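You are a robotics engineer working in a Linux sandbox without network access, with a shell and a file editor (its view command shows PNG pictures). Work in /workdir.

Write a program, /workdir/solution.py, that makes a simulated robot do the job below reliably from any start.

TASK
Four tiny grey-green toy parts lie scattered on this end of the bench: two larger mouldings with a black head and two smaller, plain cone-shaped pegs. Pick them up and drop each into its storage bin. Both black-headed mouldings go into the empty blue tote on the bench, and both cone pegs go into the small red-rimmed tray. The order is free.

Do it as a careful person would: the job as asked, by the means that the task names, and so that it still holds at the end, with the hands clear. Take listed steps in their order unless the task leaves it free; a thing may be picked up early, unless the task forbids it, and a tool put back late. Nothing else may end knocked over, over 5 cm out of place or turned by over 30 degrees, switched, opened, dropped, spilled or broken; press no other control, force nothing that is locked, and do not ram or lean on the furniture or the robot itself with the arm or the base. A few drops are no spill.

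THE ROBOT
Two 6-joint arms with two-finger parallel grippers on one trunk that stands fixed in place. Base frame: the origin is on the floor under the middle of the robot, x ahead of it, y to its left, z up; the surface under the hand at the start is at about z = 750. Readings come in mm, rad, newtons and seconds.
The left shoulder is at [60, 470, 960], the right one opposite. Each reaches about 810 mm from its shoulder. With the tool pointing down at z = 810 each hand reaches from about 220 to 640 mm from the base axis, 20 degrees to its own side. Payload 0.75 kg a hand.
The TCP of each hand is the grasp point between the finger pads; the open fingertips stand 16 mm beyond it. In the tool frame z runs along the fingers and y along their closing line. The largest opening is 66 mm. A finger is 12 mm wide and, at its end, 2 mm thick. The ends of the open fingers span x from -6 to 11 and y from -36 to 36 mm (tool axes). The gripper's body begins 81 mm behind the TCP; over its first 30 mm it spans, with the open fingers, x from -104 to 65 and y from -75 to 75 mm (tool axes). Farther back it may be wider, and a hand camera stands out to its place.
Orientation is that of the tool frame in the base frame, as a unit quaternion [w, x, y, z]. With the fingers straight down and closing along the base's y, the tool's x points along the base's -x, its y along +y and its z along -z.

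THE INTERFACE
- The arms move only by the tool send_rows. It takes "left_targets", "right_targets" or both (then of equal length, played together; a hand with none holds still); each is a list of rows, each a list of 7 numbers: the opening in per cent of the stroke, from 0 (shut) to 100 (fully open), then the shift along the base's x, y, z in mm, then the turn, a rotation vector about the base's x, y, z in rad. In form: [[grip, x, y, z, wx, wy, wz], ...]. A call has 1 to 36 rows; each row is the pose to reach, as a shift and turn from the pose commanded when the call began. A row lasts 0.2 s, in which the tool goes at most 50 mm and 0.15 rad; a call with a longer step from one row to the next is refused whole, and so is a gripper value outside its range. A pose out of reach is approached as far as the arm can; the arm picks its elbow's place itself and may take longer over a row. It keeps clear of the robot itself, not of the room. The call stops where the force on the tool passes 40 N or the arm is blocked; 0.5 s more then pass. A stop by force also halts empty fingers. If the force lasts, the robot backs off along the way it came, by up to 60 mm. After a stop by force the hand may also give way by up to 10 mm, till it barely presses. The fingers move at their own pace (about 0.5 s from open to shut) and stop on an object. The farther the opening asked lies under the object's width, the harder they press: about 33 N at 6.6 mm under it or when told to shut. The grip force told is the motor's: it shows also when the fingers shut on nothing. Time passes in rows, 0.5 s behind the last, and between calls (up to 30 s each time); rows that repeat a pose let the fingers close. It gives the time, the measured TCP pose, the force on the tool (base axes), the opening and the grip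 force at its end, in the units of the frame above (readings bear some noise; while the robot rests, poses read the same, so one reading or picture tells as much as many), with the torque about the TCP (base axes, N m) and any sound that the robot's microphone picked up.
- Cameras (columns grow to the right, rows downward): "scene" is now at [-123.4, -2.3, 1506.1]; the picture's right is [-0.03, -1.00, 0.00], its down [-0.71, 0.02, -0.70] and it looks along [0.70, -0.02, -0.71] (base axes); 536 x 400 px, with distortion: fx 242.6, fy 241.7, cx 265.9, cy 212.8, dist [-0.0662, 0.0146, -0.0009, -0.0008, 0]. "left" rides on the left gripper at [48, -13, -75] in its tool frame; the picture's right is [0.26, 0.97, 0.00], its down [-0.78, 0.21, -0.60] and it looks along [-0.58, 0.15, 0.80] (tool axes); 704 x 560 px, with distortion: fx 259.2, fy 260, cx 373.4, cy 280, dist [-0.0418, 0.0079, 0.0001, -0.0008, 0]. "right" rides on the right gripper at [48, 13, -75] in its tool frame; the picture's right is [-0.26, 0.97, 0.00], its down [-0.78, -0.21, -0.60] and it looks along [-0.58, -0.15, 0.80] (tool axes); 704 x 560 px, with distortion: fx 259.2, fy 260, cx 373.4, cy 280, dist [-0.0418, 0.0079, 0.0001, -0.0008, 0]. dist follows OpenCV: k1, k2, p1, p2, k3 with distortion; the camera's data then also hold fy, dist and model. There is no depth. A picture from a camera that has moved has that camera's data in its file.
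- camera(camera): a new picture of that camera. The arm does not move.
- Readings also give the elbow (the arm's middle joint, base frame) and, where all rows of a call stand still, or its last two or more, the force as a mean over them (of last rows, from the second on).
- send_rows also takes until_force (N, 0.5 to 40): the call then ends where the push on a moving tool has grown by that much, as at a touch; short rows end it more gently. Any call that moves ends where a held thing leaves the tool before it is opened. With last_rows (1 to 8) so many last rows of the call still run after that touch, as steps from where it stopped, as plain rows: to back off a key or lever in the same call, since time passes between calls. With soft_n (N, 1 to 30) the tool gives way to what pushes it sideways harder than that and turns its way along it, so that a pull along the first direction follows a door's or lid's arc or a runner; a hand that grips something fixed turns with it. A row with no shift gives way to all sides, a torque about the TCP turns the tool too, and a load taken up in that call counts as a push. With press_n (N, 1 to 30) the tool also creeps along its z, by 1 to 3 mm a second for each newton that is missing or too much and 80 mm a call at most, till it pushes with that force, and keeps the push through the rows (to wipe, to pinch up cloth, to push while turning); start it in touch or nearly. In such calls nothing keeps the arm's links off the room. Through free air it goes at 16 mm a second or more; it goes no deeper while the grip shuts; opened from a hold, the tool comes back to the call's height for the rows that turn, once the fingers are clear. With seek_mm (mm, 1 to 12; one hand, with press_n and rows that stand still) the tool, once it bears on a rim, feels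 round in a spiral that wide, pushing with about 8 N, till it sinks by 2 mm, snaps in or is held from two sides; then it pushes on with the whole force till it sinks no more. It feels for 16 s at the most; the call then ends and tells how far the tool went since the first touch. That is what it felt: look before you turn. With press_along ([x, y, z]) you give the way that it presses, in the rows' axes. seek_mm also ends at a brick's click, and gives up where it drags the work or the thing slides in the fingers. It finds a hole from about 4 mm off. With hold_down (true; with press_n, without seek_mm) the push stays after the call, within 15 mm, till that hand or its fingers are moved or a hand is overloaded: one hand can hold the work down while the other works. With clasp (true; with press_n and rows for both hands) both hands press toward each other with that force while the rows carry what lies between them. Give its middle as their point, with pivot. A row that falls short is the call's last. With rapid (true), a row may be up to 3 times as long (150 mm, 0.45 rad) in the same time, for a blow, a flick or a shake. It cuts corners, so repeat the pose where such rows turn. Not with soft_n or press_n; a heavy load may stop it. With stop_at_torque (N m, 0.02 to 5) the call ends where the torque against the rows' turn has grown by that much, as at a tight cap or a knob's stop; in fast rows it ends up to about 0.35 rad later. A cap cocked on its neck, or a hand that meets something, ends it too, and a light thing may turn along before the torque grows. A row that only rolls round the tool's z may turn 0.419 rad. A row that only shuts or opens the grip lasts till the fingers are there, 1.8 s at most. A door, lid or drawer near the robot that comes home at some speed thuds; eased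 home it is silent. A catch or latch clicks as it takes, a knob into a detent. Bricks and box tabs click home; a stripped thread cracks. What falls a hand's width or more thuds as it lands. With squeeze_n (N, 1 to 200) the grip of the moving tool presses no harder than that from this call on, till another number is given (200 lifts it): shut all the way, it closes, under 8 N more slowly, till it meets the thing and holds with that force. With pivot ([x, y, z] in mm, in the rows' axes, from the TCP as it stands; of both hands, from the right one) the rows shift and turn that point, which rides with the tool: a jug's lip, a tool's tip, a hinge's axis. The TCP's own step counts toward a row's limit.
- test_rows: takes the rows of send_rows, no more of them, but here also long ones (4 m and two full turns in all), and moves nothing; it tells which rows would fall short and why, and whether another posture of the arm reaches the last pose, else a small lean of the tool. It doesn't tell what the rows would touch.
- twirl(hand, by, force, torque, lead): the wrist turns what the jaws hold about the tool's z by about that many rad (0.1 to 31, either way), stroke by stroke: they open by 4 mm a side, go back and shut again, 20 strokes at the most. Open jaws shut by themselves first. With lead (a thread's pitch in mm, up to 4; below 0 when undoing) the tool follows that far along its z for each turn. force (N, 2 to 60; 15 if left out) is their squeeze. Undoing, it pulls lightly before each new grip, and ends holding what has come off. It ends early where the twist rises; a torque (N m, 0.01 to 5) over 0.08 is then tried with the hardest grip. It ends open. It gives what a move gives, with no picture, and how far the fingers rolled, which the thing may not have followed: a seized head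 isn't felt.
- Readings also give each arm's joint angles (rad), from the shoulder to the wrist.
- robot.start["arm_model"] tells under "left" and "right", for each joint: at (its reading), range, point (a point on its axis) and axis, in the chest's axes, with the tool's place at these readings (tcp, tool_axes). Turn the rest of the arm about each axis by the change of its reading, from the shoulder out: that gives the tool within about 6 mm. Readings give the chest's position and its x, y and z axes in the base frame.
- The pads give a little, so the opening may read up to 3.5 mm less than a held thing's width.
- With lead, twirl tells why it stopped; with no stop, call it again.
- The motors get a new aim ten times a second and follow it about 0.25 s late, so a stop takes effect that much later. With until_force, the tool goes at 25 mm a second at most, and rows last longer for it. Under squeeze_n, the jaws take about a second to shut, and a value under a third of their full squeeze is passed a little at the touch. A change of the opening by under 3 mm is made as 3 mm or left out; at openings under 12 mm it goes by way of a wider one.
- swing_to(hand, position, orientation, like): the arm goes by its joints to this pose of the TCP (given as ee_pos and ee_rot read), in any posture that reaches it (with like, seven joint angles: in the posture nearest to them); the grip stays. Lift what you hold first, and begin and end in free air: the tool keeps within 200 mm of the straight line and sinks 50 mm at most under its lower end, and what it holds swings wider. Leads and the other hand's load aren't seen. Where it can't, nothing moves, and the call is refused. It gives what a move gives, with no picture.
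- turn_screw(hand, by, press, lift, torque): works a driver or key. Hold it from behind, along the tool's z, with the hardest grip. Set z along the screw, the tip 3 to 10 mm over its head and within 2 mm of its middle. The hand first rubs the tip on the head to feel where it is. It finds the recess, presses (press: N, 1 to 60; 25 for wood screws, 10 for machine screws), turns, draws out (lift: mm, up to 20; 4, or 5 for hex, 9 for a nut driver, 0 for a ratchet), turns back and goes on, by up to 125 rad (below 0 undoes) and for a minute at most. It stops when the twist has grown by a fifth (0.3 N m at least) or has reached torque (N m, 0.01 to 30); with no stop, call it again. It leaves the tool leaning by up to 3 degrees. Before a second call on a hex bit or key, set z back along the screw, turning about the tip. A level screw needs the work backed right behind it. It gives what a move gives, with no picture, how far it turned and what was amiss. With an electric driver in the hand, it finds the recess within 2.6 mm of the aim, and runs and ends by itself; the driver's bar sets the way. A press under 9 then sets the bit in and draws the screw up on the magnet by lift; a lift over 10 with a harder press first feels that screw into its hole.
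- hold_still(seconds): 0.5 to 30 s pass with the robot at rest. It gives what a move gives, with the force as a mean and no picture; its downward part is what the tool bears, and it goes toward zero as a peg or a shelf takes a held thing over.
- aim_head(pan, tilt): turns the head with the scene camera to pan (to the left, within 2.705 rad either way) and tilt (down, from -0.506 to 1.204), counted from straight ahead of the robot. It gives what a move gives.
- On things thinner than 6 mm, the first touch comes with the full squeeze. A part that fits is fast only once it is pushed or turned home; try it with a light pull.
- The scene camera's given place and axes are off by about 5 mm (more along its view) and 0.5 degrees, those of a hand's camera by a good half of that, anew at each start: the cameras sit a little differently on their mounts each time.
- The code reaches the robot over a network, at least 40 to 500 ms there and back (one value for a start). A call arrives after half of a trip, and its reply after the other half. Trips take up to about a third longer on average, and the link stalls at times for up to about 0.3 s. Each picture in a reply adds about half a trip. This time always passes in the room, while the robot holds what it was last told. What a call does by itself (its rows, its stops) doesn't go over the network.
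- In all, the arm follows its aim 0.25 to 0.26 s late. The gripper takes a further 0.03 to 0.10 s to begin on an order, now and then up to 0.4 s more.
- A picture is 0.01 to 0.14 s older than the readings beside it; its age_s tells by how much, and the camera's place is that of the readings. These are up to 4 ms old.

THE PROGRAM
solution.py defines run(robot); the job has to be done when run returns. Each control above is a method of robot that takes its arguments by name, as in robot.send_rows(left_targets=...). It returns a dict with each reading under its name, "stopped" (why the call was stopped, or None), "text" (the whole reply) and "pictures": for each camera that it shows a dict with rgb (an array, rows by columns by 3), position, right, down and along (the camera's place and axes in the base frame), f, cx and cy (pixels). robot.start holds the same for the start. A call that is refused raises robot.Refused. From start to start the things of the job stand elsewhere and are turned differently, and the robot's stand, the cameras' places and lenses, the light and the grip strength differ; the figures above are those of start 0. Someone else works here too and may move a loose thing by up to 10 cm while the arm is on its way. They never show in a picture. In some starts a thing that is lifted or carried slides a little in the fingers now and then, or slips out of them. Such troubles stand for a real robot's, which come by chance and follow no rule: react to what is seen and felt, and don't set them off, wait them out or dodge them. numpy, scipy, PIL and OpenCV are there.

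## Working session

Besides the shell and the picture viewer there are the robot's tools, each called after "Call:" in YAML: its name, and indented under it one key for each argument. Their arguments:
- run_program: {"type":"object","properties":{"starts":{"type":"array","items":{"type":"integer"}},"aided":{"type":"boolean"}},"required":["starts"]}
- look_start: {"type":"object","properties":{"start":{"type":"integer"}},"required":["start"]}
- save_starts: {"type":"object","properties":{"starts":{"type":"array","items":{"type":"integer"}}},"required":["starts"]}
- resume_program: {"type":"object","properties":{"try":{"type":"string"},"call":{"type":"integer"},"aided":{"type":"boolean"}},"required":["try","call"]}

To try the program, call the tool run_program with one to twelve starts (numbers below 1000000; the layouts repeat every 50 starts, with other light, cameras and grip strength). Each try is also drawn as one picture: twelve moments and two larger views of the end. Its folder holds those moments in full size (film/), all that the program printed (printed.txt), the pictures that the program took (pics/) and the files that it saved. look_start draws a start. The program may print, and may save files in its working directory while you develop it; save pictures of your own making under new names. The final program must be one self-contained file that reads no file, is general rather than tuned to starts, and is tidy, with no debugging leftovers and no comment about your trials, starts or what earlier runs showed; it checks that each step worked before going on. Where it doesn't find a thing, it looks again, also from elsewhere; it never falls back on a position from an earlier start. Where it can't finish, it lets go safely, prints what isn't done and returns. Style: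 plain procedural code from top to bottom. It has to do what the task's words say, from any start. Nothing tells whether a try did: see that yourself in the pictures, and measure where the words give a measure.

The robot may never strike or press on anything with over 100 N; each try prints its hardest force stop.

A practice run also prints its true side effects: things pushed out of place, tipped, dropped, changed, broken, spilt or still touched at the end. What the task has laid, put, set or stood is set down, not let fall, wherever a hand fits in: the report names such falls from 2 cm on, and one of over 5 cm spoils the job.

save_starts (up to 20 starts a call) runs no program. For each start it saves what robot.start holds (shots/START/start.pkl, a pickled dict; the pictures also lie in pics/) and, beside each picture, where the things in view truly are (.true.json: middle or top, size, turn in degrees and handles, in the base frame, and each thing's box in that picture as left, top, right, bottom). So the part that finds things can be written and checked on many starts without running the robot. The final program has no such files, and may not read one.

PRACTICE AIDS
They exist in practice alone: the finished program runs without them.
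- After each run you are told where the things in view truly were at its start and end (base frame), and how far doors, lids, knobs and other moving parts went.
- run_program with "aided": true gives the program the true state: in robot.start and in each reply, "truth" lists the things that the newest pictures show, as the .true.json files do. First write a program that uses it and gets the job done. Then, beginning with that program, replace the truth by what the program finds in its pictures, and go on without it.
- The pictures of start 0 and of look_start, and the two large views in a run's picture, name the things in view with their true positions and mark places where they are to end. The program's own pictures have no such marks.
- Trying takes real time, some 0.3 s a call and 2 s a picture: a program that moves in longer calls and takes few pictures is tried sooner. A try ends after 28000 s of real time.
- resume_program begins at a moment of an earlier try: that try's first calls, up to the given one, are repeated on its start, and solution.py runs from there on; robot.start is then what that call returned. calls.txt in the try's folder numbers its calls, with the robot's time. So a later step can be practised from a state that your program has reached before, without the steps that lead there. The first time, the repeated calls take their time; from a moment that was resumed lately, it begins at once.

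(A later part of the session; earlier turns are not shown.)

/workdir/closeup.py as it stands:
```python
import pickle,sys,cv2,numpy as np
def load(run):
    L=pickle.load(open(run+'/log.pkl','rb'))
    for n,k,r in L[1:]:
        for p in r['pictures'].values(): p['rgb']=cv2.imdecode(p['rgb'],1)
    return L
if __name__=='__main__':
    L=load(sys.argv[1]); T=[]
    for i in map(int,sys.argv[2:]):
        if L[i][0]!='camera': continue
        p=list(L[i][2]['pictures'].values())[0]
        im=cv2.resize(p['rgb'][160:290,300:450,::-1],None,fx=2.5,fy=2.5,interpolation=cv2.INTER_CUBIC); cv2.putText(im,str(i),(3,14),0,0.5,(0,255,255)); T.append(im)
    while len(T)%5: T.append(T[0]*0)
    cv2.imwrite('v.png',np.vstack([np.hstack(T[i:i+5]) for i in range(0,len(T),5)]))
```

View /workdir/v.png

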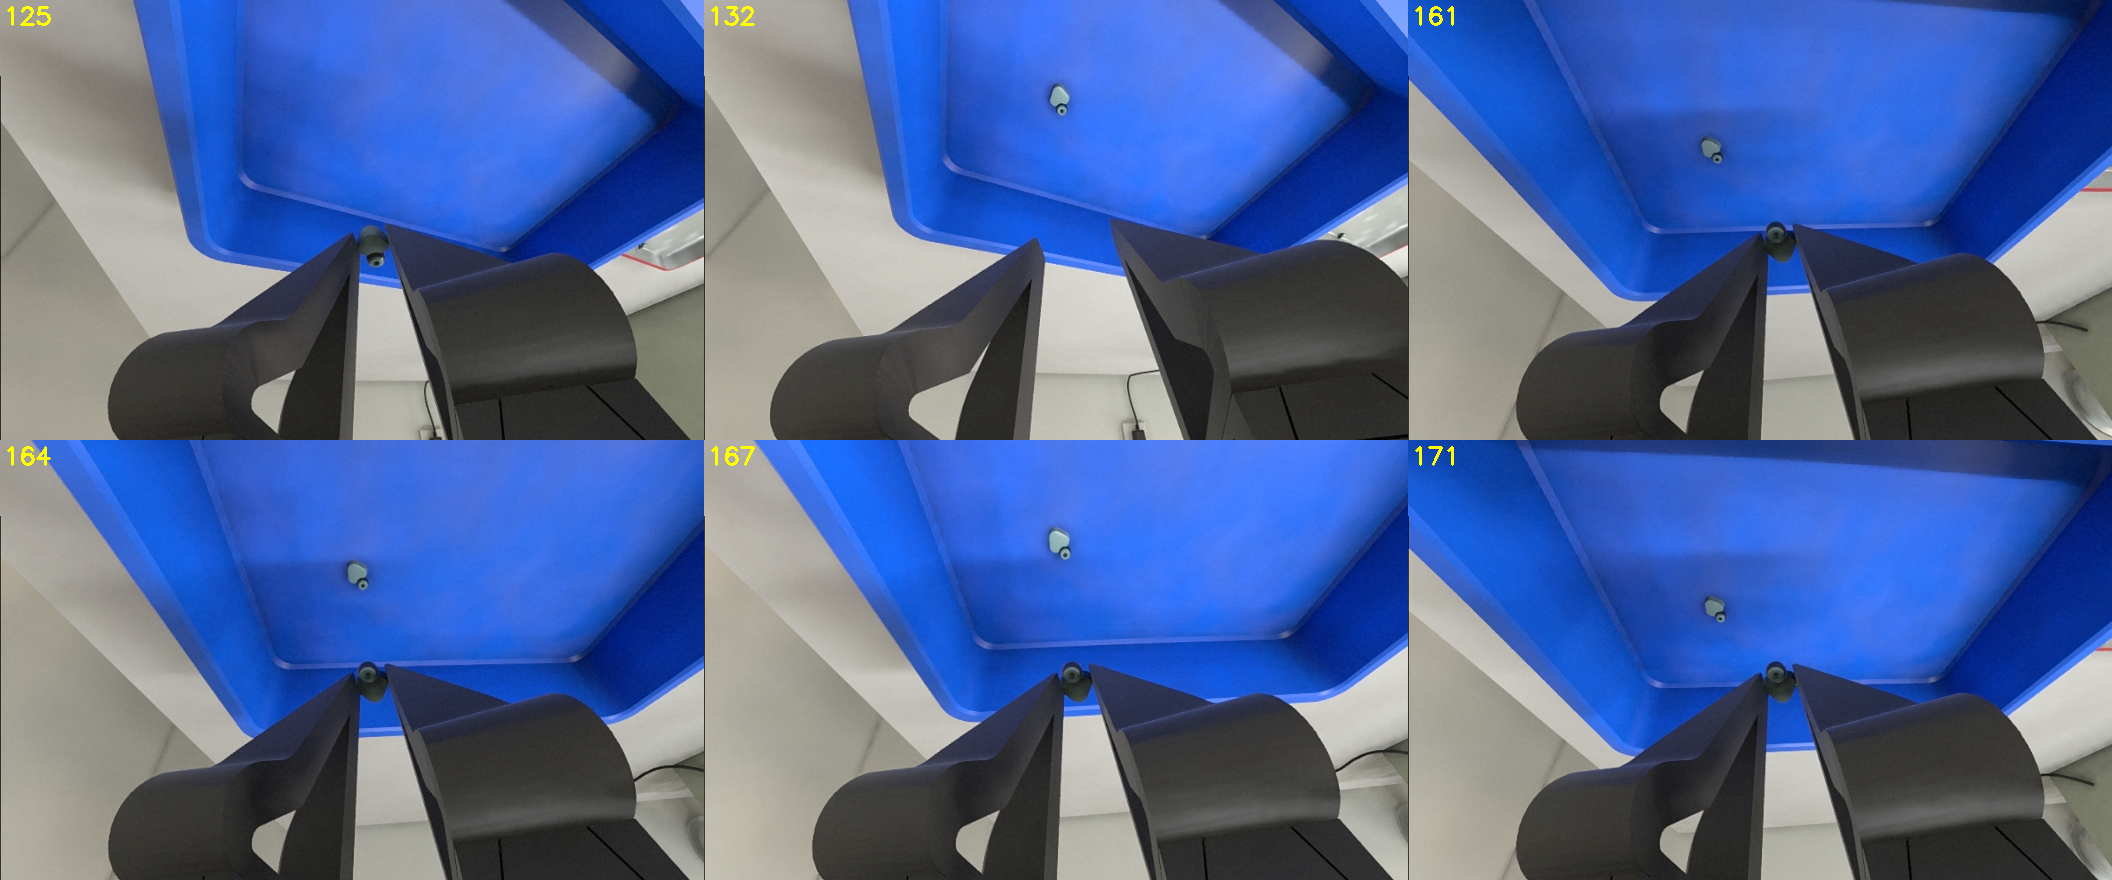

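```bash
cd /workdir && sed -n '/^ 94 FETCH/,/^146/p' runs/010_start0/trace.txt | grep -v " bin " | cut -c1-150; python3 closeup.py runs/010_start0 104 107 109 111 118 145 338 242 379 80; cp v.png v2.png; python3 closeup.py runs/010_start4 101 104 106 108 118 81 154; python3 -c "
import cv2,numpy as np
cv2.imwrite('v.png',np.uint8((np.vstack([cv2.imread('v2.png'),cv2.imread('v.png')])/255.)**0.7*255))"
```

```text
 94 FETCH moulding [425.3 113.4] left
 98    blob [427.6 113.7] d 181 con 0.22 m 0.96 350 p 0.82 335
 98    blob [510.2 221.5] d 220 con 0.21 m 0.89 120 p 0.98 80
 99 grip [430.8 112.2 753. ] [-25. -30.  -0.] cost 2.9 room 17
104    blob [427.  113.5] d 172 con 0.22 m 0.93 350 p 0.79 350
104    blob [514.  251.8] d 255 con 0.20 m 0.93 185 p 0.96 240
104    blob [510.3 222. ] d 237 con 0.19 m 0.91 140 p 0.98 80
105 grip [430.2 112.  753. ] [-25. -30.  -0.] cost 2.9 room 17
107    blob [427.2 113.8] d 149 con 0.22 m 0.91 350 p 0.79 170
107 joints left [-0.  -0.  -0.  -4.6 -0.1 -1.9] 15 0.12
109    blob [423.3 115.2] d 117 con 0.21 m 0.88 145 p 0.80 170
109 joints left [-0.  -0.4 -0.1 -4.6 -0.1 -1.9] 16 0.32
111    blob [428.2 113.8] d 109 con 0.20 m 0.90 135 p 0.80 175
111 joints left [-0.  -0.6 -0.1 -4.7 -0.1 -2. ] 17 0.32
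112    step [ -1.2  -0.3 764.7] 6.4
113    step [  0.4   0.7 762.9] 7.15
114    step [  1.1  -0.2 762.9] 11.78
117    touch [  1.4  -0.9 762.9] 5.93
118    blob [431.2 112.1] d 103 con 0.21 m 0.88 125 p 0.77 165
118 between True 0.8 -0.1 z 762.9
125    blob [430.8 111.4] d 181 con 0.22 m 0.95 350 p 0.81 335
125    blob [515.6 221.9] d 220 con 0.21 m 0.90 115 p 0.98 80
126 grip [434.2 110.5 753. ] [-15. -30.  -0.] cost 1.9 room 20
130    blob [430.8 112.2] d 173 con 0.22 m 0.90 350 p 0.76 350
130    blob [517.3 224.3] d 249 con 0.19 m 0.92 140 p 0.97 80
131 grip [434.1 111.3 753. ] [-15. -30.  -0.] cost 1.7 room 20
133    blob [427.6 112.4] d 147 con 0.21 m 0.88 180 p 0.77 175
133 joints left [-0.  -0.6 -0.1 -4.6 -0.1 -2.1] 19 0.38
135    blob [429.6 111.2] d 121 con 0.21 m 0.88 215 p 0.77 175
135 joints left [-0.  -0.5 -0.1 -4.5 -0.1 -1.9] 20 0.39
137    blob [429.4 111. ] d 109 con 0.20 m 0.89 210 p 0.78 175
137 joints left [-0.  -0.5 -0.1 -4.5 -0.1 -1.9] 21 0.4
138    step [ -1.5  -1.2 764.3] 5.61
139    step [  0.3  -0.8 763.1] 6.16
140    step [  0.9  -0.5 762.3] 4.88
141    step [  1.1  -0.5 762.2] 6.23
142    step [  1.2  -0.6 762.1] 10.57
144    touch [  1.   -0.6 762.2] 5.43
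145    blob [429.9 111. ] d 103 con 0.20 m 0.90 215 p 0.77 170
145 between True 0.0 0.5 z 762.2
152    blob [517.2 252. ] d 241 con 0.20 m 0.92 190 p 0.95 245
152    blob [430.  111.1] d 186 con 0.22 m 0.95 350 p 0.83 345
152    blob [513.5 221.5] d 226 con 0.21 m 0.90 115 p 0.98 80
153 grip [433.3 109.9 753. ] [-20. -30.  -0.] cost 2.3 room 19
157    blob [430.3 111.5] d 170 con 0.22 m 0.91 350 p 0.76 350
157    blob [515.4 223.2] d 241 con 0.19 m 0.92 140 p 0.97 80
158 grip [433.6 110.6 753. ] [-15. -30.  -0.] cost 1.7 room 21
160    blob [431.  111.8] d 152 con 0.21 m 0.88 350 p 0.77 170
160 joints left [-0.  -0.5 -0.  -4.5 -0.2 -1.9] 23 0.38
162    blob [428.6 111.1] d 120 con 0.21 m 0.89 210 p 0.79 175
162 joints left [-0.  -0.6 -0.  -4.5 -0.1 -1.7] 24 0.41
164    blob [429.4 111.1] d 108 con 0.20 m 0.90 210 p 0.78 170
164 joints left [-0.  -0.6 -0.  -4.5 -0.1 -1.7] 25 0.4
165    step [ -0.3  -2.  764.9] 5.19
166    step [  0.6  -1.3 764.6] 4.46
167    step [  1.7  -0.3 763.6] 5.3
168    step [  1.7  -1.3 763.3] 5.4
169    step [  1.6  -1.4 763.3] 4.85
170    step [  1.5  -1.4 763.2] 5.33
171    step [  1.6  -1.1 763.2] 4.65
172    step [  1.5  -1.1 763.2] 5.8
173    step [  1.1  -1.  763.1] 6.23
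174    step [  0.8  -0.3 763.2] 7.11
175    step [  0.8  -0.2 763.1] 10.49
178    touch [  0.3  -0.2 763.2] 5.12
179    blob [430.9 111. ] d 105 con 0.20 m 0.89 215 p 0.77 175
179 between True -0.5 0.4 z 763.2
186    blob [517.3 252.5] d 241 con 0.20 m 0.92 190 p 0.95 245
186    blob [431.  113.1] d 186 con 0.22 m 0.95 350 p 0.82 340
186    blob [513.7 222. ] d 226 con 0.21 m 0.90 115 p 0.98 80
187 grip [434.4 112.2 753. ] [-15. -30.  -0.] cost 1.9 room 20
191    blob [431.3 113.7] d 169 con 0.22 m 0.90 350 p 0.76 175
191    blob [515.5 223.7] d 244 con 0.19 m 0.93 140 p 0.96 80
192 grip [434.8 113.1 753. ] [-10. -30.  -0.] cost 1.5 room 21
194    blob [431.7 113.6] d 150 con 0.21 m 0.89 350 p 0.77 170
194 joints left [-0.  -0.6 -0.  -4.5 -0.2 -1.7] 27 0.39
196    blob [429.6 112.9] d 120 con 0.21 m 0.90 220 p 0.77 175
196 joints left [-0.  -0.7 -0.  -4.5 -0.1 -1.7] 28 0.41
198    blob [431.4 112.7] d 109 con 0.20 m 0.89 215 p 0.75 170
198 joints left [-0.  -0.6 -0.  -4.4 -0.2 -1.7] 29 0.4
199    step [ -1.7  -3.  764.7] 6.13
200    step [ -0.1   0.  763.5] 4.92
201    step [  0.1  -0.1 763.4] 7.69
202    step [  0.4  -0.4 763.4] 11.08
205    touch [  1.9  -1.2 764. ] 4.29
206    blob [431.4 113.1] d 102 con 0.20 m 0.89 225 p 0.76 175
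206 between True 1.7 1.3 z 764.0
207 !! Putting a moulding away: the fingers do not get round it
207    arm left grip 3.3 no end
207    arm right grip 0.9 end 4.0
211 FETCH moulding [ 390.  -116.2] right
214    blob [ 387.4 -117. ] d 181 con 0.20 m 0.95 310 p 0.82 305
215 grip [ 390.1 -119.3  753. ] [-40. -30.  -0.] cost 1.9 room 20
219    blob [ 387.3 -116.7] d 171 con 0.18 m 0.93 310 p 0.76 130
220 grip [ 388.3 -116.7  753. ] [ 0. -8.  0.] cost 1.7 room 20
224    blob [ 389.5 -116.4] d 187 con 0.18 m 0.96 310 p 0.86 320
225 grip [ 390.5 -116.4  753. ] [ 0. -8.  0.] cost 1.5 room 20
227    blob [ 389.4 -115.9] d 161 con 0.19 m 0.95 310 p 0.83 325
227 joints right [-0.  -0.2 -0.1 -1.8  0.6  0.9] 7 0.22
229    blob [ 388.7 -115.4] d 122 con 0.22 m 0.92 310 p 0.76 325
229 joints right [-0.  -0.2 -0.1 -1.7  0.6  0.9] 8 0.23
231    blob [ 388.4 -115.3] d 109 con 0.21 m 0.91 315 p 0.75 10
231 joints right [-0.  -0.2 -0.1 -1.6  0.6  0.9] 9 0.22
232    step [  0.1   1.  766.6] 3.21
233    step [  0.8  -0.3 765.7] 4.63
234    step [ -0.1  -1.7 762.2] 3.44
235    step [  0.3  -0.  761.8] 4.71
236    step [ -0.2   0.8 759.7] 5.1
237    step [ -0.4   0.8 758.8] 5.29
238    step [ -0.4   1.  758.3] 10.48
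241    touch [ -0.5   0.8 758.4] 4.95
242    blob [ 388.5 -115.4] d 100 con 0.21 m 0.89 315 p 0.77 5
242 between True -0.6 -0.9 z 758.4
243 shut 11.7
244 lifted 11.7
245 end [ 508.8 -143.7  766. ] [19.8  0.   0. ] cost 2.9 room 19
250 end [ 482.  -149.2  766. ] [62.7  0.   0. ] cost 1.2 room 22
254 end [ 505.3 -147.5  766. ] [19.9  0.   0. ] cost 2.5 room 19
260 release [ 506.2 -147.3  766.3] 11.5 4.03
264    blob [ 515.7 -146.8] d 199 con 0.12 m 0.86 355 p 0.94 355
278    blob [511.7 216.8] d 373 con 0.16 m 0.97 125 p 0.98 80
278    blob [514.9 246.4] d 378 con 0.15 m 0.96 190 p 0.99 245
278 joints left [-0.  -0.6 -0.  -4.4 -0.2 -1.7] 29 0.4
278    blob [429.3 111.8] d 252 con 0.19 m 0.97 350 p 0.85 345
278    blob [511.7 219. ] d 302 con 0.18 m 0.93 125 p 0.98 80
278    blob [514.7 249. ] d 315 con 0.16 m 0.96 185 p 0.98 240
278 joints left [-0.  -0.6  0.  -4.5  0.  -1.3] 33 0.39
278    blob [517.  248.1] d 313 con 0.17 m 0.95 180 p 0.98 240
278    blob [513.9 217.9] d 315 con 0.17 m 0.95 150 p 0.97 85
278 joints left [-0.  -0.7  0.4 -4.4  0.2 -1.3] 35 0.42
278    blob [502.3 220.7] d 278 con 0.16 m 0.93 90 p 0.98 80
278    blob [505.7 250.6] d 281 con 0.16 m 0.93 235 p 0.99 245
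278 joints left [ 0.  -0.7  0.6 -4.2  0.2 -1.7] 37 0.44
289    blob [418.3 106.6] d 354 con 0.16 m 0.95 190 p 0.93 10
289    blob [ 519.9 -145.4] d 376 con 0.08 m 0.72 170 p 0.86 345
289 joints right [-0.  -0.2 -0.1 -1.6  0.6  0.9] 9 0.22
289    blob [ 520.3 -143.9] d 295 con 0.11 m 0.78 170 p 0.92 345
289 joints right [-0.  -0.2 -0.1 -1.6  0.5  0.7] 11 0.23
289    blob [419.7 107.4] d 261 con 0.20 m 0.90 350 p 0.79 10
289    blob [ 520.9 -146.4] d 335 con 0.13 m 0.77 175 p 0.93 340
289 joints right [-0.  -0.1  0.  -1.5  0.5  1. ] 14 0.28
289    blob [ 514.4 -147.7] d 289 con 0.11 m 0.78 170 p 0.92 345
289 joints right [ 0.  -0.   0.2 -1.3  0.7  1.7] 15 0.29
289 PART peg [ 510.7 -148.3] 345 lead -0.14 
289 PART peg [499.9 220.2] 80 lead -0.04 stored
289 PART moulding [503.4 250. ] 235 lead -0.03 
289 PART moulding [421.4 116. ] 350 lead 0.09 
289    arm left grip 2.8 no end
291 FETCH moulding [503.4 250. ] left
294    blob [505.6 246.6] d 192 con 0.17 m 0.91 230 p 0.98 245
294    blob [501.8 216.2] d 204 con 0.17 m 0.90 80 p 0.97 80
295 grip [505.6 246.6 753. ] [-100.    0.    0.] cost 2.2 room 16
297    blob [505.9 246.7] d 156 con 0.18 m 0.89 230 p 0.98 245
297    blob [502.2 216.2] d 169 con 0.18 m 0.89 80 p 0.96 80
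297 joints left [ 0.  -0.7  0.6 -4.2  0.2 -1.7] 39 0.43
299    blob [506.2 246.6] d 128 con 0.18 m 0.87 225 p 0.97 245
299    blob [502.5 215.2] d 143 con 0.18 m 0.87 135 p 0.94 80
299 joints left [ 0.  -0.7  0.6 -4.2  0.2 -1.7] 40 0.42
301    blob [506.6 246. ] d 111 con 0.16 m 0.86 220 p 0.96 245
301    blob [502.8 214.2] d 130 con 0.18 m 0.88 130 p 0.92 80
301 joints left [ 0.  -0.7  0.6 -4.1  0.1 -1.7] 41 0.42
302    step [ -2.8   1.  763.3] 4.69
303    step [  0.3  -0.5 761.5] 4.92
304    step [  0.7  -0.6 761.4] 6.8
305    step [  1.3  -0.9 761.1] 8.96
308    touch [  1.5  -0.7 761.2] 4.9
309    blob [510.2 244.3] d 106 con 0.16 m 0.86 215 p 0.95 240
309    blob [506.6 212.4] d 126 con 0.16 m 0.88 130 p 0.92 80
309 between True -0.5 2.1 z 761.2
310 shut 0.0
311 lifted 0.0
312 !! Putting a moulding away: it is not in the fingers
312    arm left grip 1.8 no end
312 FETCH moulding [421.4 116. ] left
318    blob [425.4 118.2] d 169 con 0.21 m 0.92 350 p 0.78 175
319 grip [427.6 116.9 753. ] [-30. -22.   0.] cost 1.9 room 20
324    blob [424.8 117.3] d 182 con 0.22 m 0.93 350 p 0.79 345
324    blob [511.1 281.7] d 267 con 0.19 m 0.91 185 p 0.95 230
324    blob [517.4 223.4] d 244 con 0.19 m 0.91 130 p 0.98 80
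325 grip [427.2 116.2 753. ] [-25. -22.  -0.] cost 1.6 room 20
327    blob [425.7 117.2] d 149 con 0.22 m 0.90 350 p 0.75 350
327 joints left [ 0.  -0.7  0.6 -4.2  0.1 -1.7] 43 0.41
329    blob [422.8 117.8] d 121 con 0.21 m 0.89 180 p 0.79 170
329 joints left [-0.  -0.8  0.7 -4.1  0.1 -1.7] 44 0.43
331    blob [423.5 117.6] d 112 con 0.21 m 0.90 195 p 0.80 170
331 joints left [-0.  -0.8  0.7 -4.1  0.1 -1.8] 45 0.43
332    step [ -2.   -1.3 767.1] 5.75
333    step [ -2.    2.2 763.1] 3.83
334    step [ -1.    2.8 760.3] 5.86
335    step [  0.5   0.5 760.2] 10.01
337    touch [  1.7  -0.6 760.4] 5.36
338    blob [423.8 119.3] d 102 con 0.20 m 0.90 145 p 0.81 175
338    blob [433.3 117.8] d 112 con 0.15 m 0.50 50 p 0.67 355
338 between True 2.1 1.5 z 760.4
339 shut 12.2
340 lifted 12.2
341 end [309.5   0.  759. ] [-40.2   0.    0. ] cost 0.6 room 34
347 release [309.4  -1.2 761.2] 12.2 6.09
351    blob [307.2   1.3] d 193 con 0.20 m 0.93 335 p 0.82 335
351    arm left grip 0.2 no end
351    arm right grip 0.2 end 3.9
354 FETCH moulding [307.2   1.3] right
357    blob [295.1 -11.1] d 183 con 0.20 m 0.94 335 p 0.83 330
358 grip [295.1 -11.1 753. ] [-25.   0.   0.] cost 0.0 room 28
360    blob [295.4 -11.2] d 138 con 0.21 m 0.92 335 p 0.79 335
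360 joints right [ 0.  -0.   0.2 -1.3  0.7  1.7] 17 0.27
362    blob [295.3 -11.2] d 136 con 0.21 m 0.92 335 p 0.79 330
362 joints right [ 0.  -0.   0.2 -1.3  0.7  1.7] 18 0.27
364    blob [295.5 -11.5] d 116 con 0.22 m 0.90 335 p 0.77 330
364 joints right [ 0.   0.   0.2 -1.3  0.7  1.7] 19 0.26
365    step [  1.6   2.  774.6] 3.25
366    step [  0.3  -0.6 772.3] 3.35
367    step [ -0.7  -1.5 769.4] 4.36
368    step [ -1.6  -1.5 766.8] 4.83
369    step [  0.3  -1.1 764.4] 4.48
370    step [  0.1  -0.6 761.8] 4.39
371    step [  0.9   1.7 760.3] 4.05
372    step [ -0.7  -0.9 757.8] 2.97
373    step [ -1.   -1.1 755.8] 4.12
374    step [ -0.7   0.  754.9] 5.94
375    step [ -0.4   0.5 754.8] 9.35
378    touch [ -0.2   0.7 755.1] 3.8
379    blob [295.4 -11.7] d 97 con 0.22 m 0.90 335 p 0.74 330
379 between True -0.4 -0.6 z 755.1
380 shut 12.2
381 lifted 12.2
382 end [520.7 -93.7 766. ] [ 61.4 -10.   -0. ] cost 2.9 room 19
390 release [520.2 -90.9 767.7] 12.2 3.99
394    blob [ 509.4 -146.9] d 186 con 0.16 m 0.91 355 p 0.91 350
394    blob [522.6 -88.8] d 195 con 0.16 m 0.84 70 p 0.92 65
394    arm right grip 4.8 no end
394 FETCH peg [ 510.7 -148.3] right
397    blob [ 510.5 -145.3] d 189 con 0.13 m 0.83 355 p 0.91 0
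397    blob [521.9 -87.5] d 210 con 0.14 m 0.81 250 p 0.94 70
398 grip [ 510.5 -145.3  753. ] [90.  0.  0.] cost 4.9 room 8
400    blob [ 510.2 -144.6] d 171 con 0.13 m 0.83 355 p 0.91 5
400    blob [521.7 -86.7] d 195 con 0.15 m 0.81 255 p 0.94 75
400 joints right [ 0.   0.   0.2 -1.3  0.7  1.7] 21 0.25
402    blob [ 509.5 -143.8] d 125 con 0.13 m 0.83 355 p 0.87 5
402    blob [521.  -85.3] d 155 con 0.13 m 0.82 70 p 0.93 75
402 joints right [ 0.   0.1  0.2 -1.2  0.8  1.7] 22 0.27
404    blob [ 509.3 -143.3] d 106 con 0.11 m 0.80 350 p 0.83 5
404    blob [518.  -85.8] d 139 con 0.14 m 0.81 70 p 0.89 120
404 joints right [ 0.   0.1  0.2 -1.1  0.7  1.7] 23 0.29
405    step [ -0.2   0.7 763.7] 3.1
406    step [  1.5   2.1 763.1] 3.96
407    step [ -0.6   0.5 758.8] 2.86
408    step [ -0.3  -0.5 758.2] 4.07
409    step [ -0.1  -0.4 756.3] 5.12
410    step [  0.1  -0.4 756.3] 6.29
411    step [  0.5  -0.2 756.3] 9.31
414    touch [  0.9   0.3 756.1] 4.3
415    blob [ 510.1 -142.1] d 98 con 0.10 m 0.79 350 p 0.81 10
415    blob [518.7 -84.6] d 133 con 0.13 m 0.81 70 p 0.89 120
415 between True -1.0 -0.1 z 756.1
416 shut 16.6
417 lifted 16.3
418 end [295.1   0.  759. ] [61.5  0.   0. ] cost 0.3 room 34
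427 release [293.8  -0.4 759.4] 16.3 3.93
431    blob [292.9  -2.4] d 190 con 0.19 m 0.96 325 p 0.86 335
431    arm left grip 1.2 end 0.9
431    arm right grip 0.0 no end
434 FETCH peg [292.9  -2.4] left
439    blob [303.8   9.6] d 192 con 0.18 m 0.96 325 p 0.80 340
440 grip [303.8   9.6 753. ] [-35.   0.   0.] cost 0.3 room 28
443    blob [305.2  10. ] d 183 con 0.20 m 0.93 325 p 0.80 325
444 grip [305.2  10.  753. ] [-35.   0.   0.] cost 0.0 room 28
446    blob [305.5  10. ] d 165 con 0.21 m 0.92 320 p 0.78 330
446 joints left [-0.  -0.7  0.5 -4.   0.3 -1.7] 44 0.43
448    blob [306.2   9.3] d 129 con 0.21 m 0.91 325 p 0.73 335
448 joints left [-0.  -0.7  0.5 -4.1  0.3 -1.7] 45 0.43
450    blob [307.2   9.2] d 112 con 0.21 m 0.89 325 p 0.72 155
450 joints left [-0.  -0.7  0.5 -4.1  0.2 -1.7] 46 0.44
451    step [ -0.5   0.5 762.6] 4.06
452    step [  1.6  -2.6 762. ] 4.99
453    step [  0.4   0.8 759.8] 3.24
454    step [ -0.    1.2 758.5] 4.92
455    step [ -0.    0.9 758.3] 11.07
459    touch [ -0.1   1.  758.5] 4.21
460    blob [307.5   9. ] d 104 con 0.21 m 0.89 325 p 0.71 145
460 between True -0.8 -0.9 z 758.5
461 shut 12.2
462 lifted 12.2
463 end [314.4   0.  759. ] [-59.7 -10.    0. ] cost 0.6 room 44
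469 release [312.1   1.8 759.4] 12.2 5.98
473    blob [312.8   2.4] d 185 con 0.20 m 0.93 300 p 0.79 300
484    blob [308.2   0.6] d 333 con 0.21 m 0.92 300 p 0.82 290
484    blob [512.6 219.7] d 369 con 0.15 m 0.95 120 p 0.99 80
484    blob [505.7 276.4] d 382 con 0.14 m 0.96 185 p 0.99 225
484 joints left [-0.  -0.7  0.5 -4.1  0.2 -1.7] 46 0.44
484    blob [543.4 -78.6] d 338 con 0.21 m 0.90 80 p 0.97 30
484    blob [514.  220.5] d 314 con 0.17 m 0.93 250 p 0.99 80
484    blob [507.  277.6] d 343 con 0.14 m 0.94 265 p 0.98 230
484 joints left [-0.  -0.6  0.4 -4.   0.3 -1.7] 44 0.44
484    blob [309.5  -0.1] d 301 con 0.21 m 0.86 300 p 0.78 105
484    blob [515.3 219.9] d 294 con 0.17 m 0.95 135 p 0.98 80
< truncated lines 297-623 >
... 109 con 0.17 m 0.88 220 p 0.89 245
910 joints right [ 0.   0.3  0.3 -1.3  0.7  1.6] 33 0.2
911    step [ -2.7  -0.2 761.6] 2.95
912    step [ -0.9   0.  759.1] 3.82
913    step [ -0.6  -1.3 756.3] 4.14
914    step [  2.    0.8 756. ] 4.19
915    step [  1.9   0.6 754.3] 6.09
916    step [  0.8  -0.1 754.1] 3.37
917    step [  0.5  -0.1 754. ] 5.05
918    step [  0.5   0.1 753.9] 7.33
919    step [  0.7   0.2 753.8] 10.51
923    touch [  0.5   0.1 753.9] 4.29
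924    blob [522.7 -91.3] d 109 con 0.17 m 0.86 70 p 0.82 55
924    blob [ 501.6 -155.2] d 96 con 0.18 m 0.88 220 p 0.88 245
924 between True 1.0 0.0 z 753.9
925 shut 15.6
926 lifted 15.6
927 end [313.3   0.  759. ] [ 61.7 -10.    0. ] cost 0.3 room 38
936 release [314.    0.4 759.9] 15.6 5.12
940    blob [314.7  -0.2] d 187 con 0.19 m 0.94 300 p 0.84 90
940    arm left grip 0.3 end 1.0
940    arm right grip 0.5 no end
943 FETCH peg [314.7  -0.2] left
947    blob [326.6  14. ] d 194 con 0.21 m 0.96 305 p 0.83 325
948 grip [326.6  14.  753. ] [-55.   0.   0.] cost 0.3 room 28
952    blob [328.1  15.6] d 188 con 0.21 m 0.95 305 p 0.84 310
953 grip [328.1  15.6 753. ] [-55.   0.   0.] cost 0.1 room 28
955    blob [328.2  15.8] d 170 con 0.20 m 0.95 305 p 0.82 310
955 joints left [ 0.   0.3  0.  -4.7 -0.2 -1.2] 38 0.36
957    blob [327.9  15.3] d 132 con 0.21 m 0.93 305 p 0.78 310
957 joints left [ 0.   0.3  0.  -4.7 -0.2 -1.2] 39 0.36
959    blob [327.5  15.5] d 113 con 0.21 m 0.93 305 p 0.77 315
959 joints left [ 0.   0.3  0.  -4.6 -0.1 -1.2] 40 0.36
960    step [ -1.4   1.1 765.6] 3.08
961    step [  0.4   2.1 762.8] 3.5
962    step [  0.8  -0.1 761.4] 4.29
963    step [  0.9  -0.6 760.9] 4.63
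964    step [  0.7  -0.6 759.1] 4.08
965    step [ -0.2  -0.2 758.1] 3.46
966    step [ -1.2   0.5 754.8] 3.89
967    step [ -1.1   0.4 752.1] 3.81
968    step [ -0.6   0.2 751.2] 6.95
969    step [ -0.4   0.1 751.1] 8.25
972    touch [  0.   -0.6 751.1] 4.16
973    blob [327.3  15.7] d 97 con 0.21 m 0.93 310 p 0.74 130
973 between True 0.7 0.3 z 751.1
974 shut 12.2
975 lifted 12.2
976 end [313.7   0.  759. ] [-59.8 -10.    0. ] cost 0.6 room 43
982 release [311.7   0.2 758.3] 12.2 4.1
986    blob [313.4   0.5] d 186 con 0.20 m 0.95 305 p 0.83 305
997    blob [312.9   1.6] d 365 con 0.21 m 0.92 305 p 0.80 295
997    blob [515.8 229.6] d 372 con 0.18 m 0.87 30 p 0.77 15
997 joints left [ 0.   0.3  0.  -4.6 -0.1 -1.2] 40 0.36
997    blob [515.4 227.2] d 297 con 0.20 m 0.83 20 p 0.75 195
997 joints left [ 0.   0.3  0.  -4.7 -0.2 -1.2] 38 0.37
997    blob [516.9 231.5] d 304 con 0.19 m 0.82 60 p 0.76 200
997 joints left [ 0.   0.3  0.1 -4.7 -0.2 -1.2] 39 0.38
997    blob [517.5 229.2] d 283 con 0.18 m 0.77 20 p 0.68 195
997    blob [540.2 -73.3] d 409 con 0.14 m 0.80 75 p 0.91 15
997 joints left [ 0.   0.3  0.1 -4.7 -0.2 -1.2] 39 0.38
1008    blob [298.3 -15.4] d 298 con 0.13 m 0.97 305 p 0.94 310
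1008 joints right [ 0.   0.3  0.3 -1.3  0.7  1.6] 33 0.2
1008    blob [299.  -15.9] d 260 con 0.09 m 0.94 300 p 0.91 130
1008    blob [522.4 -90.7] d 298 con 0.12 m 0.75 345 p 0.91 50
1008 joints right [ 0.   0.3  0.3 -1.3  0.7  1.7] 32 0.2
1008    blob [298.5 -14.9] d 199 con 0.18 m 0.95 305 p 0.86 300
1008    blob [521.3 -91.8] d 307 con 0.13 m 0.75 330 p 0.91 30
1008 joints right [ 0.   0.2  0.3 -1.2  0.6  1.5] 32 0.21
1008    blob [522.1 -91. ] d 296 con 0.11 m 0.76 230 p 0.90 60
1008 joints right [ 0.   0.2  0.3 -1.2  0.6  1.6] 33 0.21
1008 PART peg [521.9 -91.3] 60 lead -0.15 
1008 PART peg [540.2 -73.3] 15 lead -0.11 
1008 PART moulding [298.3 -14.4] 305 lead 0.07 
1008 PART moulding [516.2 227.6] 20 lead 0.08 
1008    arm left grip 0.9 no end
1010 FETCH moulding [516.2 227.6] left
1014    blob [516.8 228.3] d 184 con 0.20 m 0.73 15 p 0.68 190
1015 !! Putting a moulding away: it is no longer where it was
1015    arm left grip 0.6 no end
1015    arm right grip 0.2 end 3.8
1019 FETCH moulding [298.3 -14.4] right
1022    blob [297.5 -13.9] d 188 con 0.20 m 0.94 305 p 0.84 305
1023 grip [297.5 -13.9 753. ] [-55.   0.   0.] cost 0.0 room 28
1025    blob [297.6 -14.2] d 155 con 0.20 m 0.93 305 p 0.82 300
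1025 joints right [ 0.   0.2  0.3 -1.2  0.7  1.7] 33 0.21
1027    blob [297.7 -14.4] d 125 con 0.21 m 0.92 305 p 0.80 300
1027 joints right [ 0.   0.2  0.3 -1.2  0.7  1.7] 34 0.2
1029    blob [297.9 -14.3] d 107 con 0.21 m 0.92 305 p 0.79 300
1029 joints right [ 0.   0.2  0.3 -1.3  0.7  1.7] 35 0.2
1030    step [ -1.1  -3.7 761.7] 3.59
1031    step [ -0.1  -0.6 760.1] 4.2
1032    step [  1.6   3.  759.2] 3.88
1033    step [  1.    1.5 758.7] 2.78
1034    step [  0.8   1.3 758.3] 4.31
1035    step [ -0.9  -2.1 754.1] 3.78
1036    step [ -1.1  -2.3 752.5] 6.25
1037    step [ -0.4  -1.5 752.4] 10.45
1040    touch [  0.2  -0.4 752.3] 3.67
1041    blob [297.9 -14.6] d 95 con 0.21 m 0.91 305 p 0.75 300
1041 between True 0.2 -0.2 z 752.3
1042 shut 12.2
1043 lifted 12.2
1044 end [ 505.9 -149.3  766. ] [19.8  0.   0. ] cost 2.4 room 19
1052 release [ 502.  -151.2  761.9] 12.2 3.82
1056    blob [ 507.  -154.1] d 199 con 0.11 m 0.81 20 p 0.90 20
1056    blob [522.6 -90.4] d 211 con 0.12 m 0.79 245 p 0.92 65
1056 !! Putting a peg away: neither hand fits in
1056    arm right grip 17.2 no end
1056 FETCH peg [521.9 -91.3] right
1061    blob [523.2 -89.8] d 174 con 0.15 m 0.83 70 p 0.90 70
1062 grip [523.8 -88.1 753. ] [ 70. -15.   0.] cost 15.6 room 8
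1064    blob [523.3 -88.7] d 143 con 0.15 m 0.84 70 p 0.87 65
1064 joints right [ 0.   0.2  0.3 -1.3  0.6  1.7] 35 0.21
1066    blob [523.4 -88.3] d 121 con 0.12 m 0.80 65 p 0.82 65
1066 joints right [ 0.   0.2  0.3 -1.2  0.6  1.7] 36 0.21
1068    blob [522.1 -90.2] d 102 con 0.08 m 0.72 65 p 0.72 65
1073    blob [523.2 -89.6] d 176 con 0.16 m 0.86 70 p 0.91 70
1074 grip [523.9 -87.9 753. ] [ 70. -15.   0.] cost 15.6 room 8
1076    blob [523.2 -89.1] d 161 con 0.15 m 0.84 70 p 0.89 70
1076 joints right [ 0.   0.2  0.3 -1.3  0.6  1.7] 35 0.21
1078    blob [522.2 -90.3] d 119 con 0.12 m 0.78 70 p 0.78 65
1078    blob [523.5 -87.9] d 124 con 0.09 m 0.65 65 p 0.78 65
1083    blob [523.7 -89.2] d 173 con 0.15 m 0.84 70 p 0.89 70
1084 grip [524.3 -87.5 753. ] [ 70. -15.   0.] cost 15.6 room 8
1086    blob [522.9 -89.4] d 161 con 0.16 m 0.85 70 p 0.88 70
1086 joints right [ 0.   0.3  0.3 -1.3  0.7  1.7] 35 0.22
1088    blob [522.3 -90.2] d 125 con 0.14 m 0.83 70 p 0.83 65
1088 joints right [ 0.   0.2  0.3 -1.3  0.7  1.7] 36 0.23
1090    blob [520.3 -89.1] d 104 con 0.11 m 0.75 70 p 0.76 125
1095    blob [523.2 -89.6] d 176 con 0.15 m 0.84 70 p 0.90 70
1096 grip [523.8 -87.9 753. ] [ 70. -15.   0.] cost 15.6 room 8
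1098    blob [523.  -89.3] d 168 con 0.15 m 0.86 70 p 0.88 70
1098 joints right [ 0.   0.2  0.2 -1.3  0.7  1.6] 35 0.23
1100    blob [522.6 -89.6] d 116 con 0.13 m 0.83 70 p 0.83 120
1100 joints right [ 0.   0.2  0.2 -1.3  0.8  1.7] 36 0.24
1102    blob [520.3 -88.8] d 105 con 0.09 m 0.79 70 p 0.79 125
1103 !! Putting a peg away: the fingers do not get round it
1117    blob [516.7 229.9] d 375 con 0.18 m 0.86 30 p 0.79 200
1117 joints left [ 0.   0.3  0.1 -4.7 -0.2 -1.2] 39 0.38
1117    blob [516.2 228. ] d 313 con 0.20 m 0.83 25 p 0.78 200
1117 joints left [ 0.   0.3  0.1 -4.8 -0.3 -1.2] 39 0.36
1117    blob [516.4 232.1] d 317 con 0.19 m 0.84 55 p 0.76 200
1117 joints left [ 0.   0.3  0.1 -4.8 -0.3 -1.2] 40 0.37
1117    blob [518.1 229.6] d 282 con 0.18 m 0.77 20 p 0.68 195
1117 joints left [ 0.   0.3  0.1 -4.8 -0.3 -1.2] 40 0.37
1128 joints right [ 0.   0.2  0.2 -1.3  0.8  1.7] 36 0.24
1128    blob [523.1 -90.3] d 302 con 0.11 m 0.74 345 p 0.90 55
1128 joints right [ 0.   0.2  0.2 -1.3  0.8  1.7] 36 0.24
1128    blob [523.3 -92.3] d 307 con 0.17 m 0.79 325 p 0.95 30
1128    blob [ 504.1 -157.6] d 322 con 0.08 m 0.67 295 p 0.85 245
1128 joints right [ 0.   0.2  0.3 -1.2  0.8  1.6] 35 0.25
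1128    blob [521.1 -91.7] d 290 con 0.12 m 0.75 230 p 0.90 60
1128    blob [ 505.5 -155.4] d 288 con 0.10 m 0.77 190 p 0.91 10
1128 joints right [ 0.   0.2  0.3 -1.2  0.8  1.5] 35 0.26
1128 PART peg [520.6 -91.9] 60 lead -0.16 
1128 PART peg [ 505.2 -155.6] 10 lead -0.15 
1128 PART moulding [517.  228.3] 25 lead 0.07 
1128    arm left grip 1.2 no end
1130 FETCH moulding [517.  228.3] left
1133    blob [517.1 228.8] d 184 con 0.20 m 0.74 20 p 0.67 80
1134 !! Putting a moulding away: it is no longer where it was
1134    arm right grip 19.6 no end
1138 FETCH peg [520.6 -91.9] right
1142    blob [522.6 -89.3] d 179 con 0.14 m 0.84 70 p 0.90 70
1143 grip [523.3 -87.6 753. ] [ 70. -15.   0.] cost 15.6 room 8
1145    blob [522.6 -89.1] d 144 con 0.16 m 0.83 70 p 0.87 70
1145 joints right [ 0.   0.2  0.3 -1.2  0.8  1.5] 35 0.25
1147    blob [521.4 -90.4] d 119 con 0.13 m 0.80 70 p 0.77 65
1147 joints right [ 0.   0.2  0.3 -1.2  0.9  1.5] 36 0.28
1149    blob [519.4 -89.3] d 105 con 0.11 m 0.75 70 p 0.75 125
1154    blob [522.3 -89.8] d 175 con 0.15 m 0.85 75 p 0.91 70
1155 grip [522.9 -88.1 753. ] [ 70. -15.   0.] cost 15.6 room 8
1157    blob [522.2 -89.7] d 166 con 0.15 m 0.85 70 p 0.88 70
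1157 joints right [ 0.   0.2  0.3 -1.2  0.9  1.5] 35 0.27
1159    blob [521.5 -90.4] d 120 con 0.12 m 0.80 70 p 0.80 125
1159 joints right [ 0.   0.2  0.3 -1.2  0.9  1.5] 36 0.28
1161    blob [521.1 -90.5] d 105 con 0.10 m 0.74 65 p 0.71 65
1166    blob [522.3 -90. ] d 175 con 0.16 m 0.86 70 p 0.91 65
1167 grip [523.1 -88.3 753. ] [ 65. -15.   0.] cost 15.4 room 8
1169    blob [522.2 -89.7] d 165 con 0.16 m 0.85 70 p 0.88 70
1169 joints right [ 0.   0.1  0.3 -1.   1.   1.4] 34 0.25
1171    blob [522. -88.] d 120 con 0.13 m 0.81 70 p 0.83 65
1171 joints right [ 0.   0.2  0.3 -1.   1.   1.4] 35 0.26
1173    blob [521.  -89.6] d 104 con 0.10 m 0.75 70 p 0.74 125
1178    blob [521.4 -89.4] d 173 con 0.15 m 0.84 70 p 0.89 65
1179 grip [522.2 -87.7 753. ] [ 65. -15.   0.] cost 15.4 room 8
1181    blob [521.4 -89. ] d 161 con 0.16 m 0.85 70 p 0.88 65
1181 joints right [ 0.   0.2  0.3 -1.   1.1  1.4] 34 0.25
1183    blob [519.9 -90.9] d 125 con 0.15 m 0.83 70 p 0.82 65
1183 joints right [ 0.   0.2  0.3 -1.   1.2  1.4] 35 0.27
1185    blob [518.6 -89.3] d 105 con 0.11 m 0.76 70 p 0.76 120
1186 !! Putting a peg away: the fingers do not get round it
1186    arm right grip 4.4 no end
1186 FETCH peg [ 505.2 -155.6] right
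1191    blob [ 503.5 -151.8] d 189 con 0.13 m 0.83 25 p 0.92 30
1191    blob [518.8 -88. ] d 213 con 0.14 m 0.81 250 p 0.94 75
1192 grip [ 503.5 -151.8  753. ] [-60.   0.   0.] cost 4.8 room 8
1196    blob [517.  -92.5] d 182 con 0.17 m 0.91 70 p 0.89 65
1196    blob [ 502.3 -155.6] d 185 con 0.15 m 0.87 20 p 0.91 5
1197 grip [ 502.3 -155.6  753. ] [95.  0.  0.] cost 4.7 room 8
1201    blob [ 503.6 -152.3] d 186 con 0.14 m 0.84 20 p 0.92 30
1201    blob [519.  -88.5] d 212 con 0.14 m 0.81 255 p 0.94 75
1202 grip [ 503.6 -152.3  753. ] [-60.   0.   0.] cost 4.8 room 8
1204    blob [ 503.4 -152. ] d 170 con 0.14 m 0.83 20 p 0.89 30
1204    blob [519.  -88.3] d 197 con 0.14 m 0.81 255 p 0.95 70
1204 joints right [ 0.   0.2  0.2 -0.9  1.2  1.2] 34 0.27
1206    blob [ 504.5 -150.8] d 124 con 0.14 m 0.83 20 p 0.88 35
1206 joints right [ 0.   0.2  0.2 -0.9  1.1  1.2] 35 0.27
1208    blob [ 505.2 -149.3] d 109 con 0.13 m 0.81 20 p 0.85 35
1208 joints right [ 0.   0.2  0.2 -0.9  1.   1.2] 36 0.29
1209    step [ -0.3  -2.  763.3] 3.17
1210    step [  1.2   0.9 763.2] 4.23
1211    step [  1.3   1.4 762.7] 4.68
1212    step [  0.    1.7 761.2] 3.98
1213    step [ -2.7  -0.2 756.6] 2.89
1214    step [ -0.9  -0.  755.3] 6.31
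1215    step [  0.    0.2 755.6] 6.76
1216    step [  0.9   0.6 755.6] 9.36
1219    touch [  1.1   0.7 755.6] 5.31
1220    blob [ 508.8 -147.8] d 99 con 0.15 m 0.83 20 p 0.84 35
1220 between True -0.3 -2.4 z 755.6
1221 shut 16.6
1222 lifted 16.6
1223 end [309.1   0.  759. ] [82.1  0.   0. ] cost 0.3 room 34
1231 release [310.4  -1.2 760.8] 16.6 5.0
1235    blob [308.4  -1. ] d 190 con 0.18 m 0.95 15 p 0.84 25
1235    blob [529.  -90.2] d 304 con 0.20 m 0.76 340 p 0.88 275
1235    arm left grip 0.5 end 0.6
1235    arm right grip 1.3 no end
1238 FETCH peg [308.4  -1. ] left
1242    blob [325.1  13. ] d 192 con 0.20 m 0.95 10 p 0.83 5
1243 grip [325.1  13.  753. ] [10.  0.  0.] cost 0.3 room 28
1247    blob [324.  11.] d 185 con 0.21 m 0.93 15 p 0.85 15
1248 grip [324.  11. 753.] [15.  0.  0.] cost 0.0 room 28
1250    blob [323.6  11. ] d 176 con 0.20 m 0.94 15 p 0.84 20
1250 joints left [ 0.   0.3  0.1 -4.8 -0.3 -1.1] 38 0.37
1252    blob [322.5  11. ] d 130 con 0.21 m 0.95 15 p 0.78 20
1252 joints left [ 0.   0.3  0.1 -4.8 -0.2 -1.2] 39 0.38
1254    blob [322.2  10.9] d 114 con 0.21 m 0.93 15 p 0.78 30
1254 joints left [ 0.   0.3  0.1 -4.7 -0.2 -1.2] 40 0.38
1255    step [ -1.   -3.1 766.5] 3.69
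1256    step [ -0.1   0.1 764.6] 3.59
1257    step [ -0.2   0.4 763.1] 3.82
1258    step [  0.2   3.  758.9] 2.67
1259    step [  0.2   1.  757.9] 3.82
1260    step [  0.2   0.8 756.2] 4.76
1261    step [  1.1  -2.9 756. ] 3.99
1262    step [ -0.2  -1.4 753.6] 3.29
1263    step [ -0.5  -0.4 752.2] 4.42
1264    step [ -0.7  -0.1 751.4] 6.45
1265    step [ -0.7  -0.  751.2] 7.18
1266    step [ -0.6  -0.1 751.2] 9.87
1270    touch [ -0.7  -0.  751.3] 3.78
1271    blob [322.2  11.1] d 98 con 0.20 m 0.94 15 p 0.79 195
1271 between True -0.8 -0.0 z 751.3
1272 shut 12.2
1273 lifted 12.2
1274 end [321.2   0.  759. ] [-59.1 -10.   -0. ] cost 0.6 room 42
1280 release [319.2  -2.5 766.4] 12.2 3.9
1284    blob [321.2  -2.1] d 189 con 0.20 m 0.95 300 p 0.82 300
1295    blob [321.1  -0.6] d 370 con 0.21 m 0.91 300 p 0.80 290
1295    blob [516.8 229.8] d 371 con 0.18 m 0.87 30 p 0.76 15
1295 joints left [ 0.   0.3  0.1 -4.7 -0.2 -1.2] 40 0.38
1295    blob [515.9 227.3] d 297 con 0.20 m 0.81 10 p 0.74 195
1295 joints left [ 0.   0.3  0.1 -4.7 -0.2 -1.2] 39 0.39
1295    blob [516.3 230.9] d 299 con 0.19 m 0.82 40 p 0.72 15
1295 joints left [ 0.   0.2  0.1 -4.8 -0.2 -1.2] 40 0.4
1295    blob [518.3 229.3] d 283 con 0.18 m 0.77 15 p 0.68 195
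1295    blob [546.7 -72.2] d 410 con 0.15 m 0.82 80 p 0.93 10
1295 joints left [ 0.   0.2  0.1 -4.8 -0.2 -1.2] 40 0.4
1306    blob [302.3 -18.3] d 295 con 0.13 m 0.97 295 p 0.93 295
1306 joints right [ 0.   0.2  0.2 -0.9  1.   1.2] 36 0.29
1306    blob [303.2 -17.8] d 260 con 0.10 m 0.95 295 p 0.91 280
1306    blob [525.1 -87.7] d 298 con 0.12 m 0.74 345 p 0.89 50
1306 joints right [ 0.   0.1  0.2 -0.7  0.8  0.9] 34 0.3
1306    blob [303.1 -16.8] d 202 con 0.19 m 0.95 295 p 0.85 295
1306    blob [524.9 -86.4] d 307 con 0.16 m 0.77 130 p 0.93 30
1306 joints right [ 0.   0.1  0.2 -0.8  0.9  1.1] 34 0.28
1306    blob [524.2 -88.7] d 295 con 0.11 m 0.76 240 p 0.91 60
1306 joints right [ 0.   0.1  0.3 -0.8  1.   1.3] 35 0.28
1306 PART peg [523.9 -89.1] 60 lead -0.16 
1306 PART peg [546.7 -72.2] 10 lead -0.10 
1306 PART moulding [303.3 -17.9] 295 lead 0.06 
1306 PART moulding [516.6 227.6] 10 lead 0.09 
1308 !! Not done: 0 of 2 mouldings seen in the tote.
1308 !! Not done: 0 of 2 pegs seen in the tray.
1308 cpu 137
```

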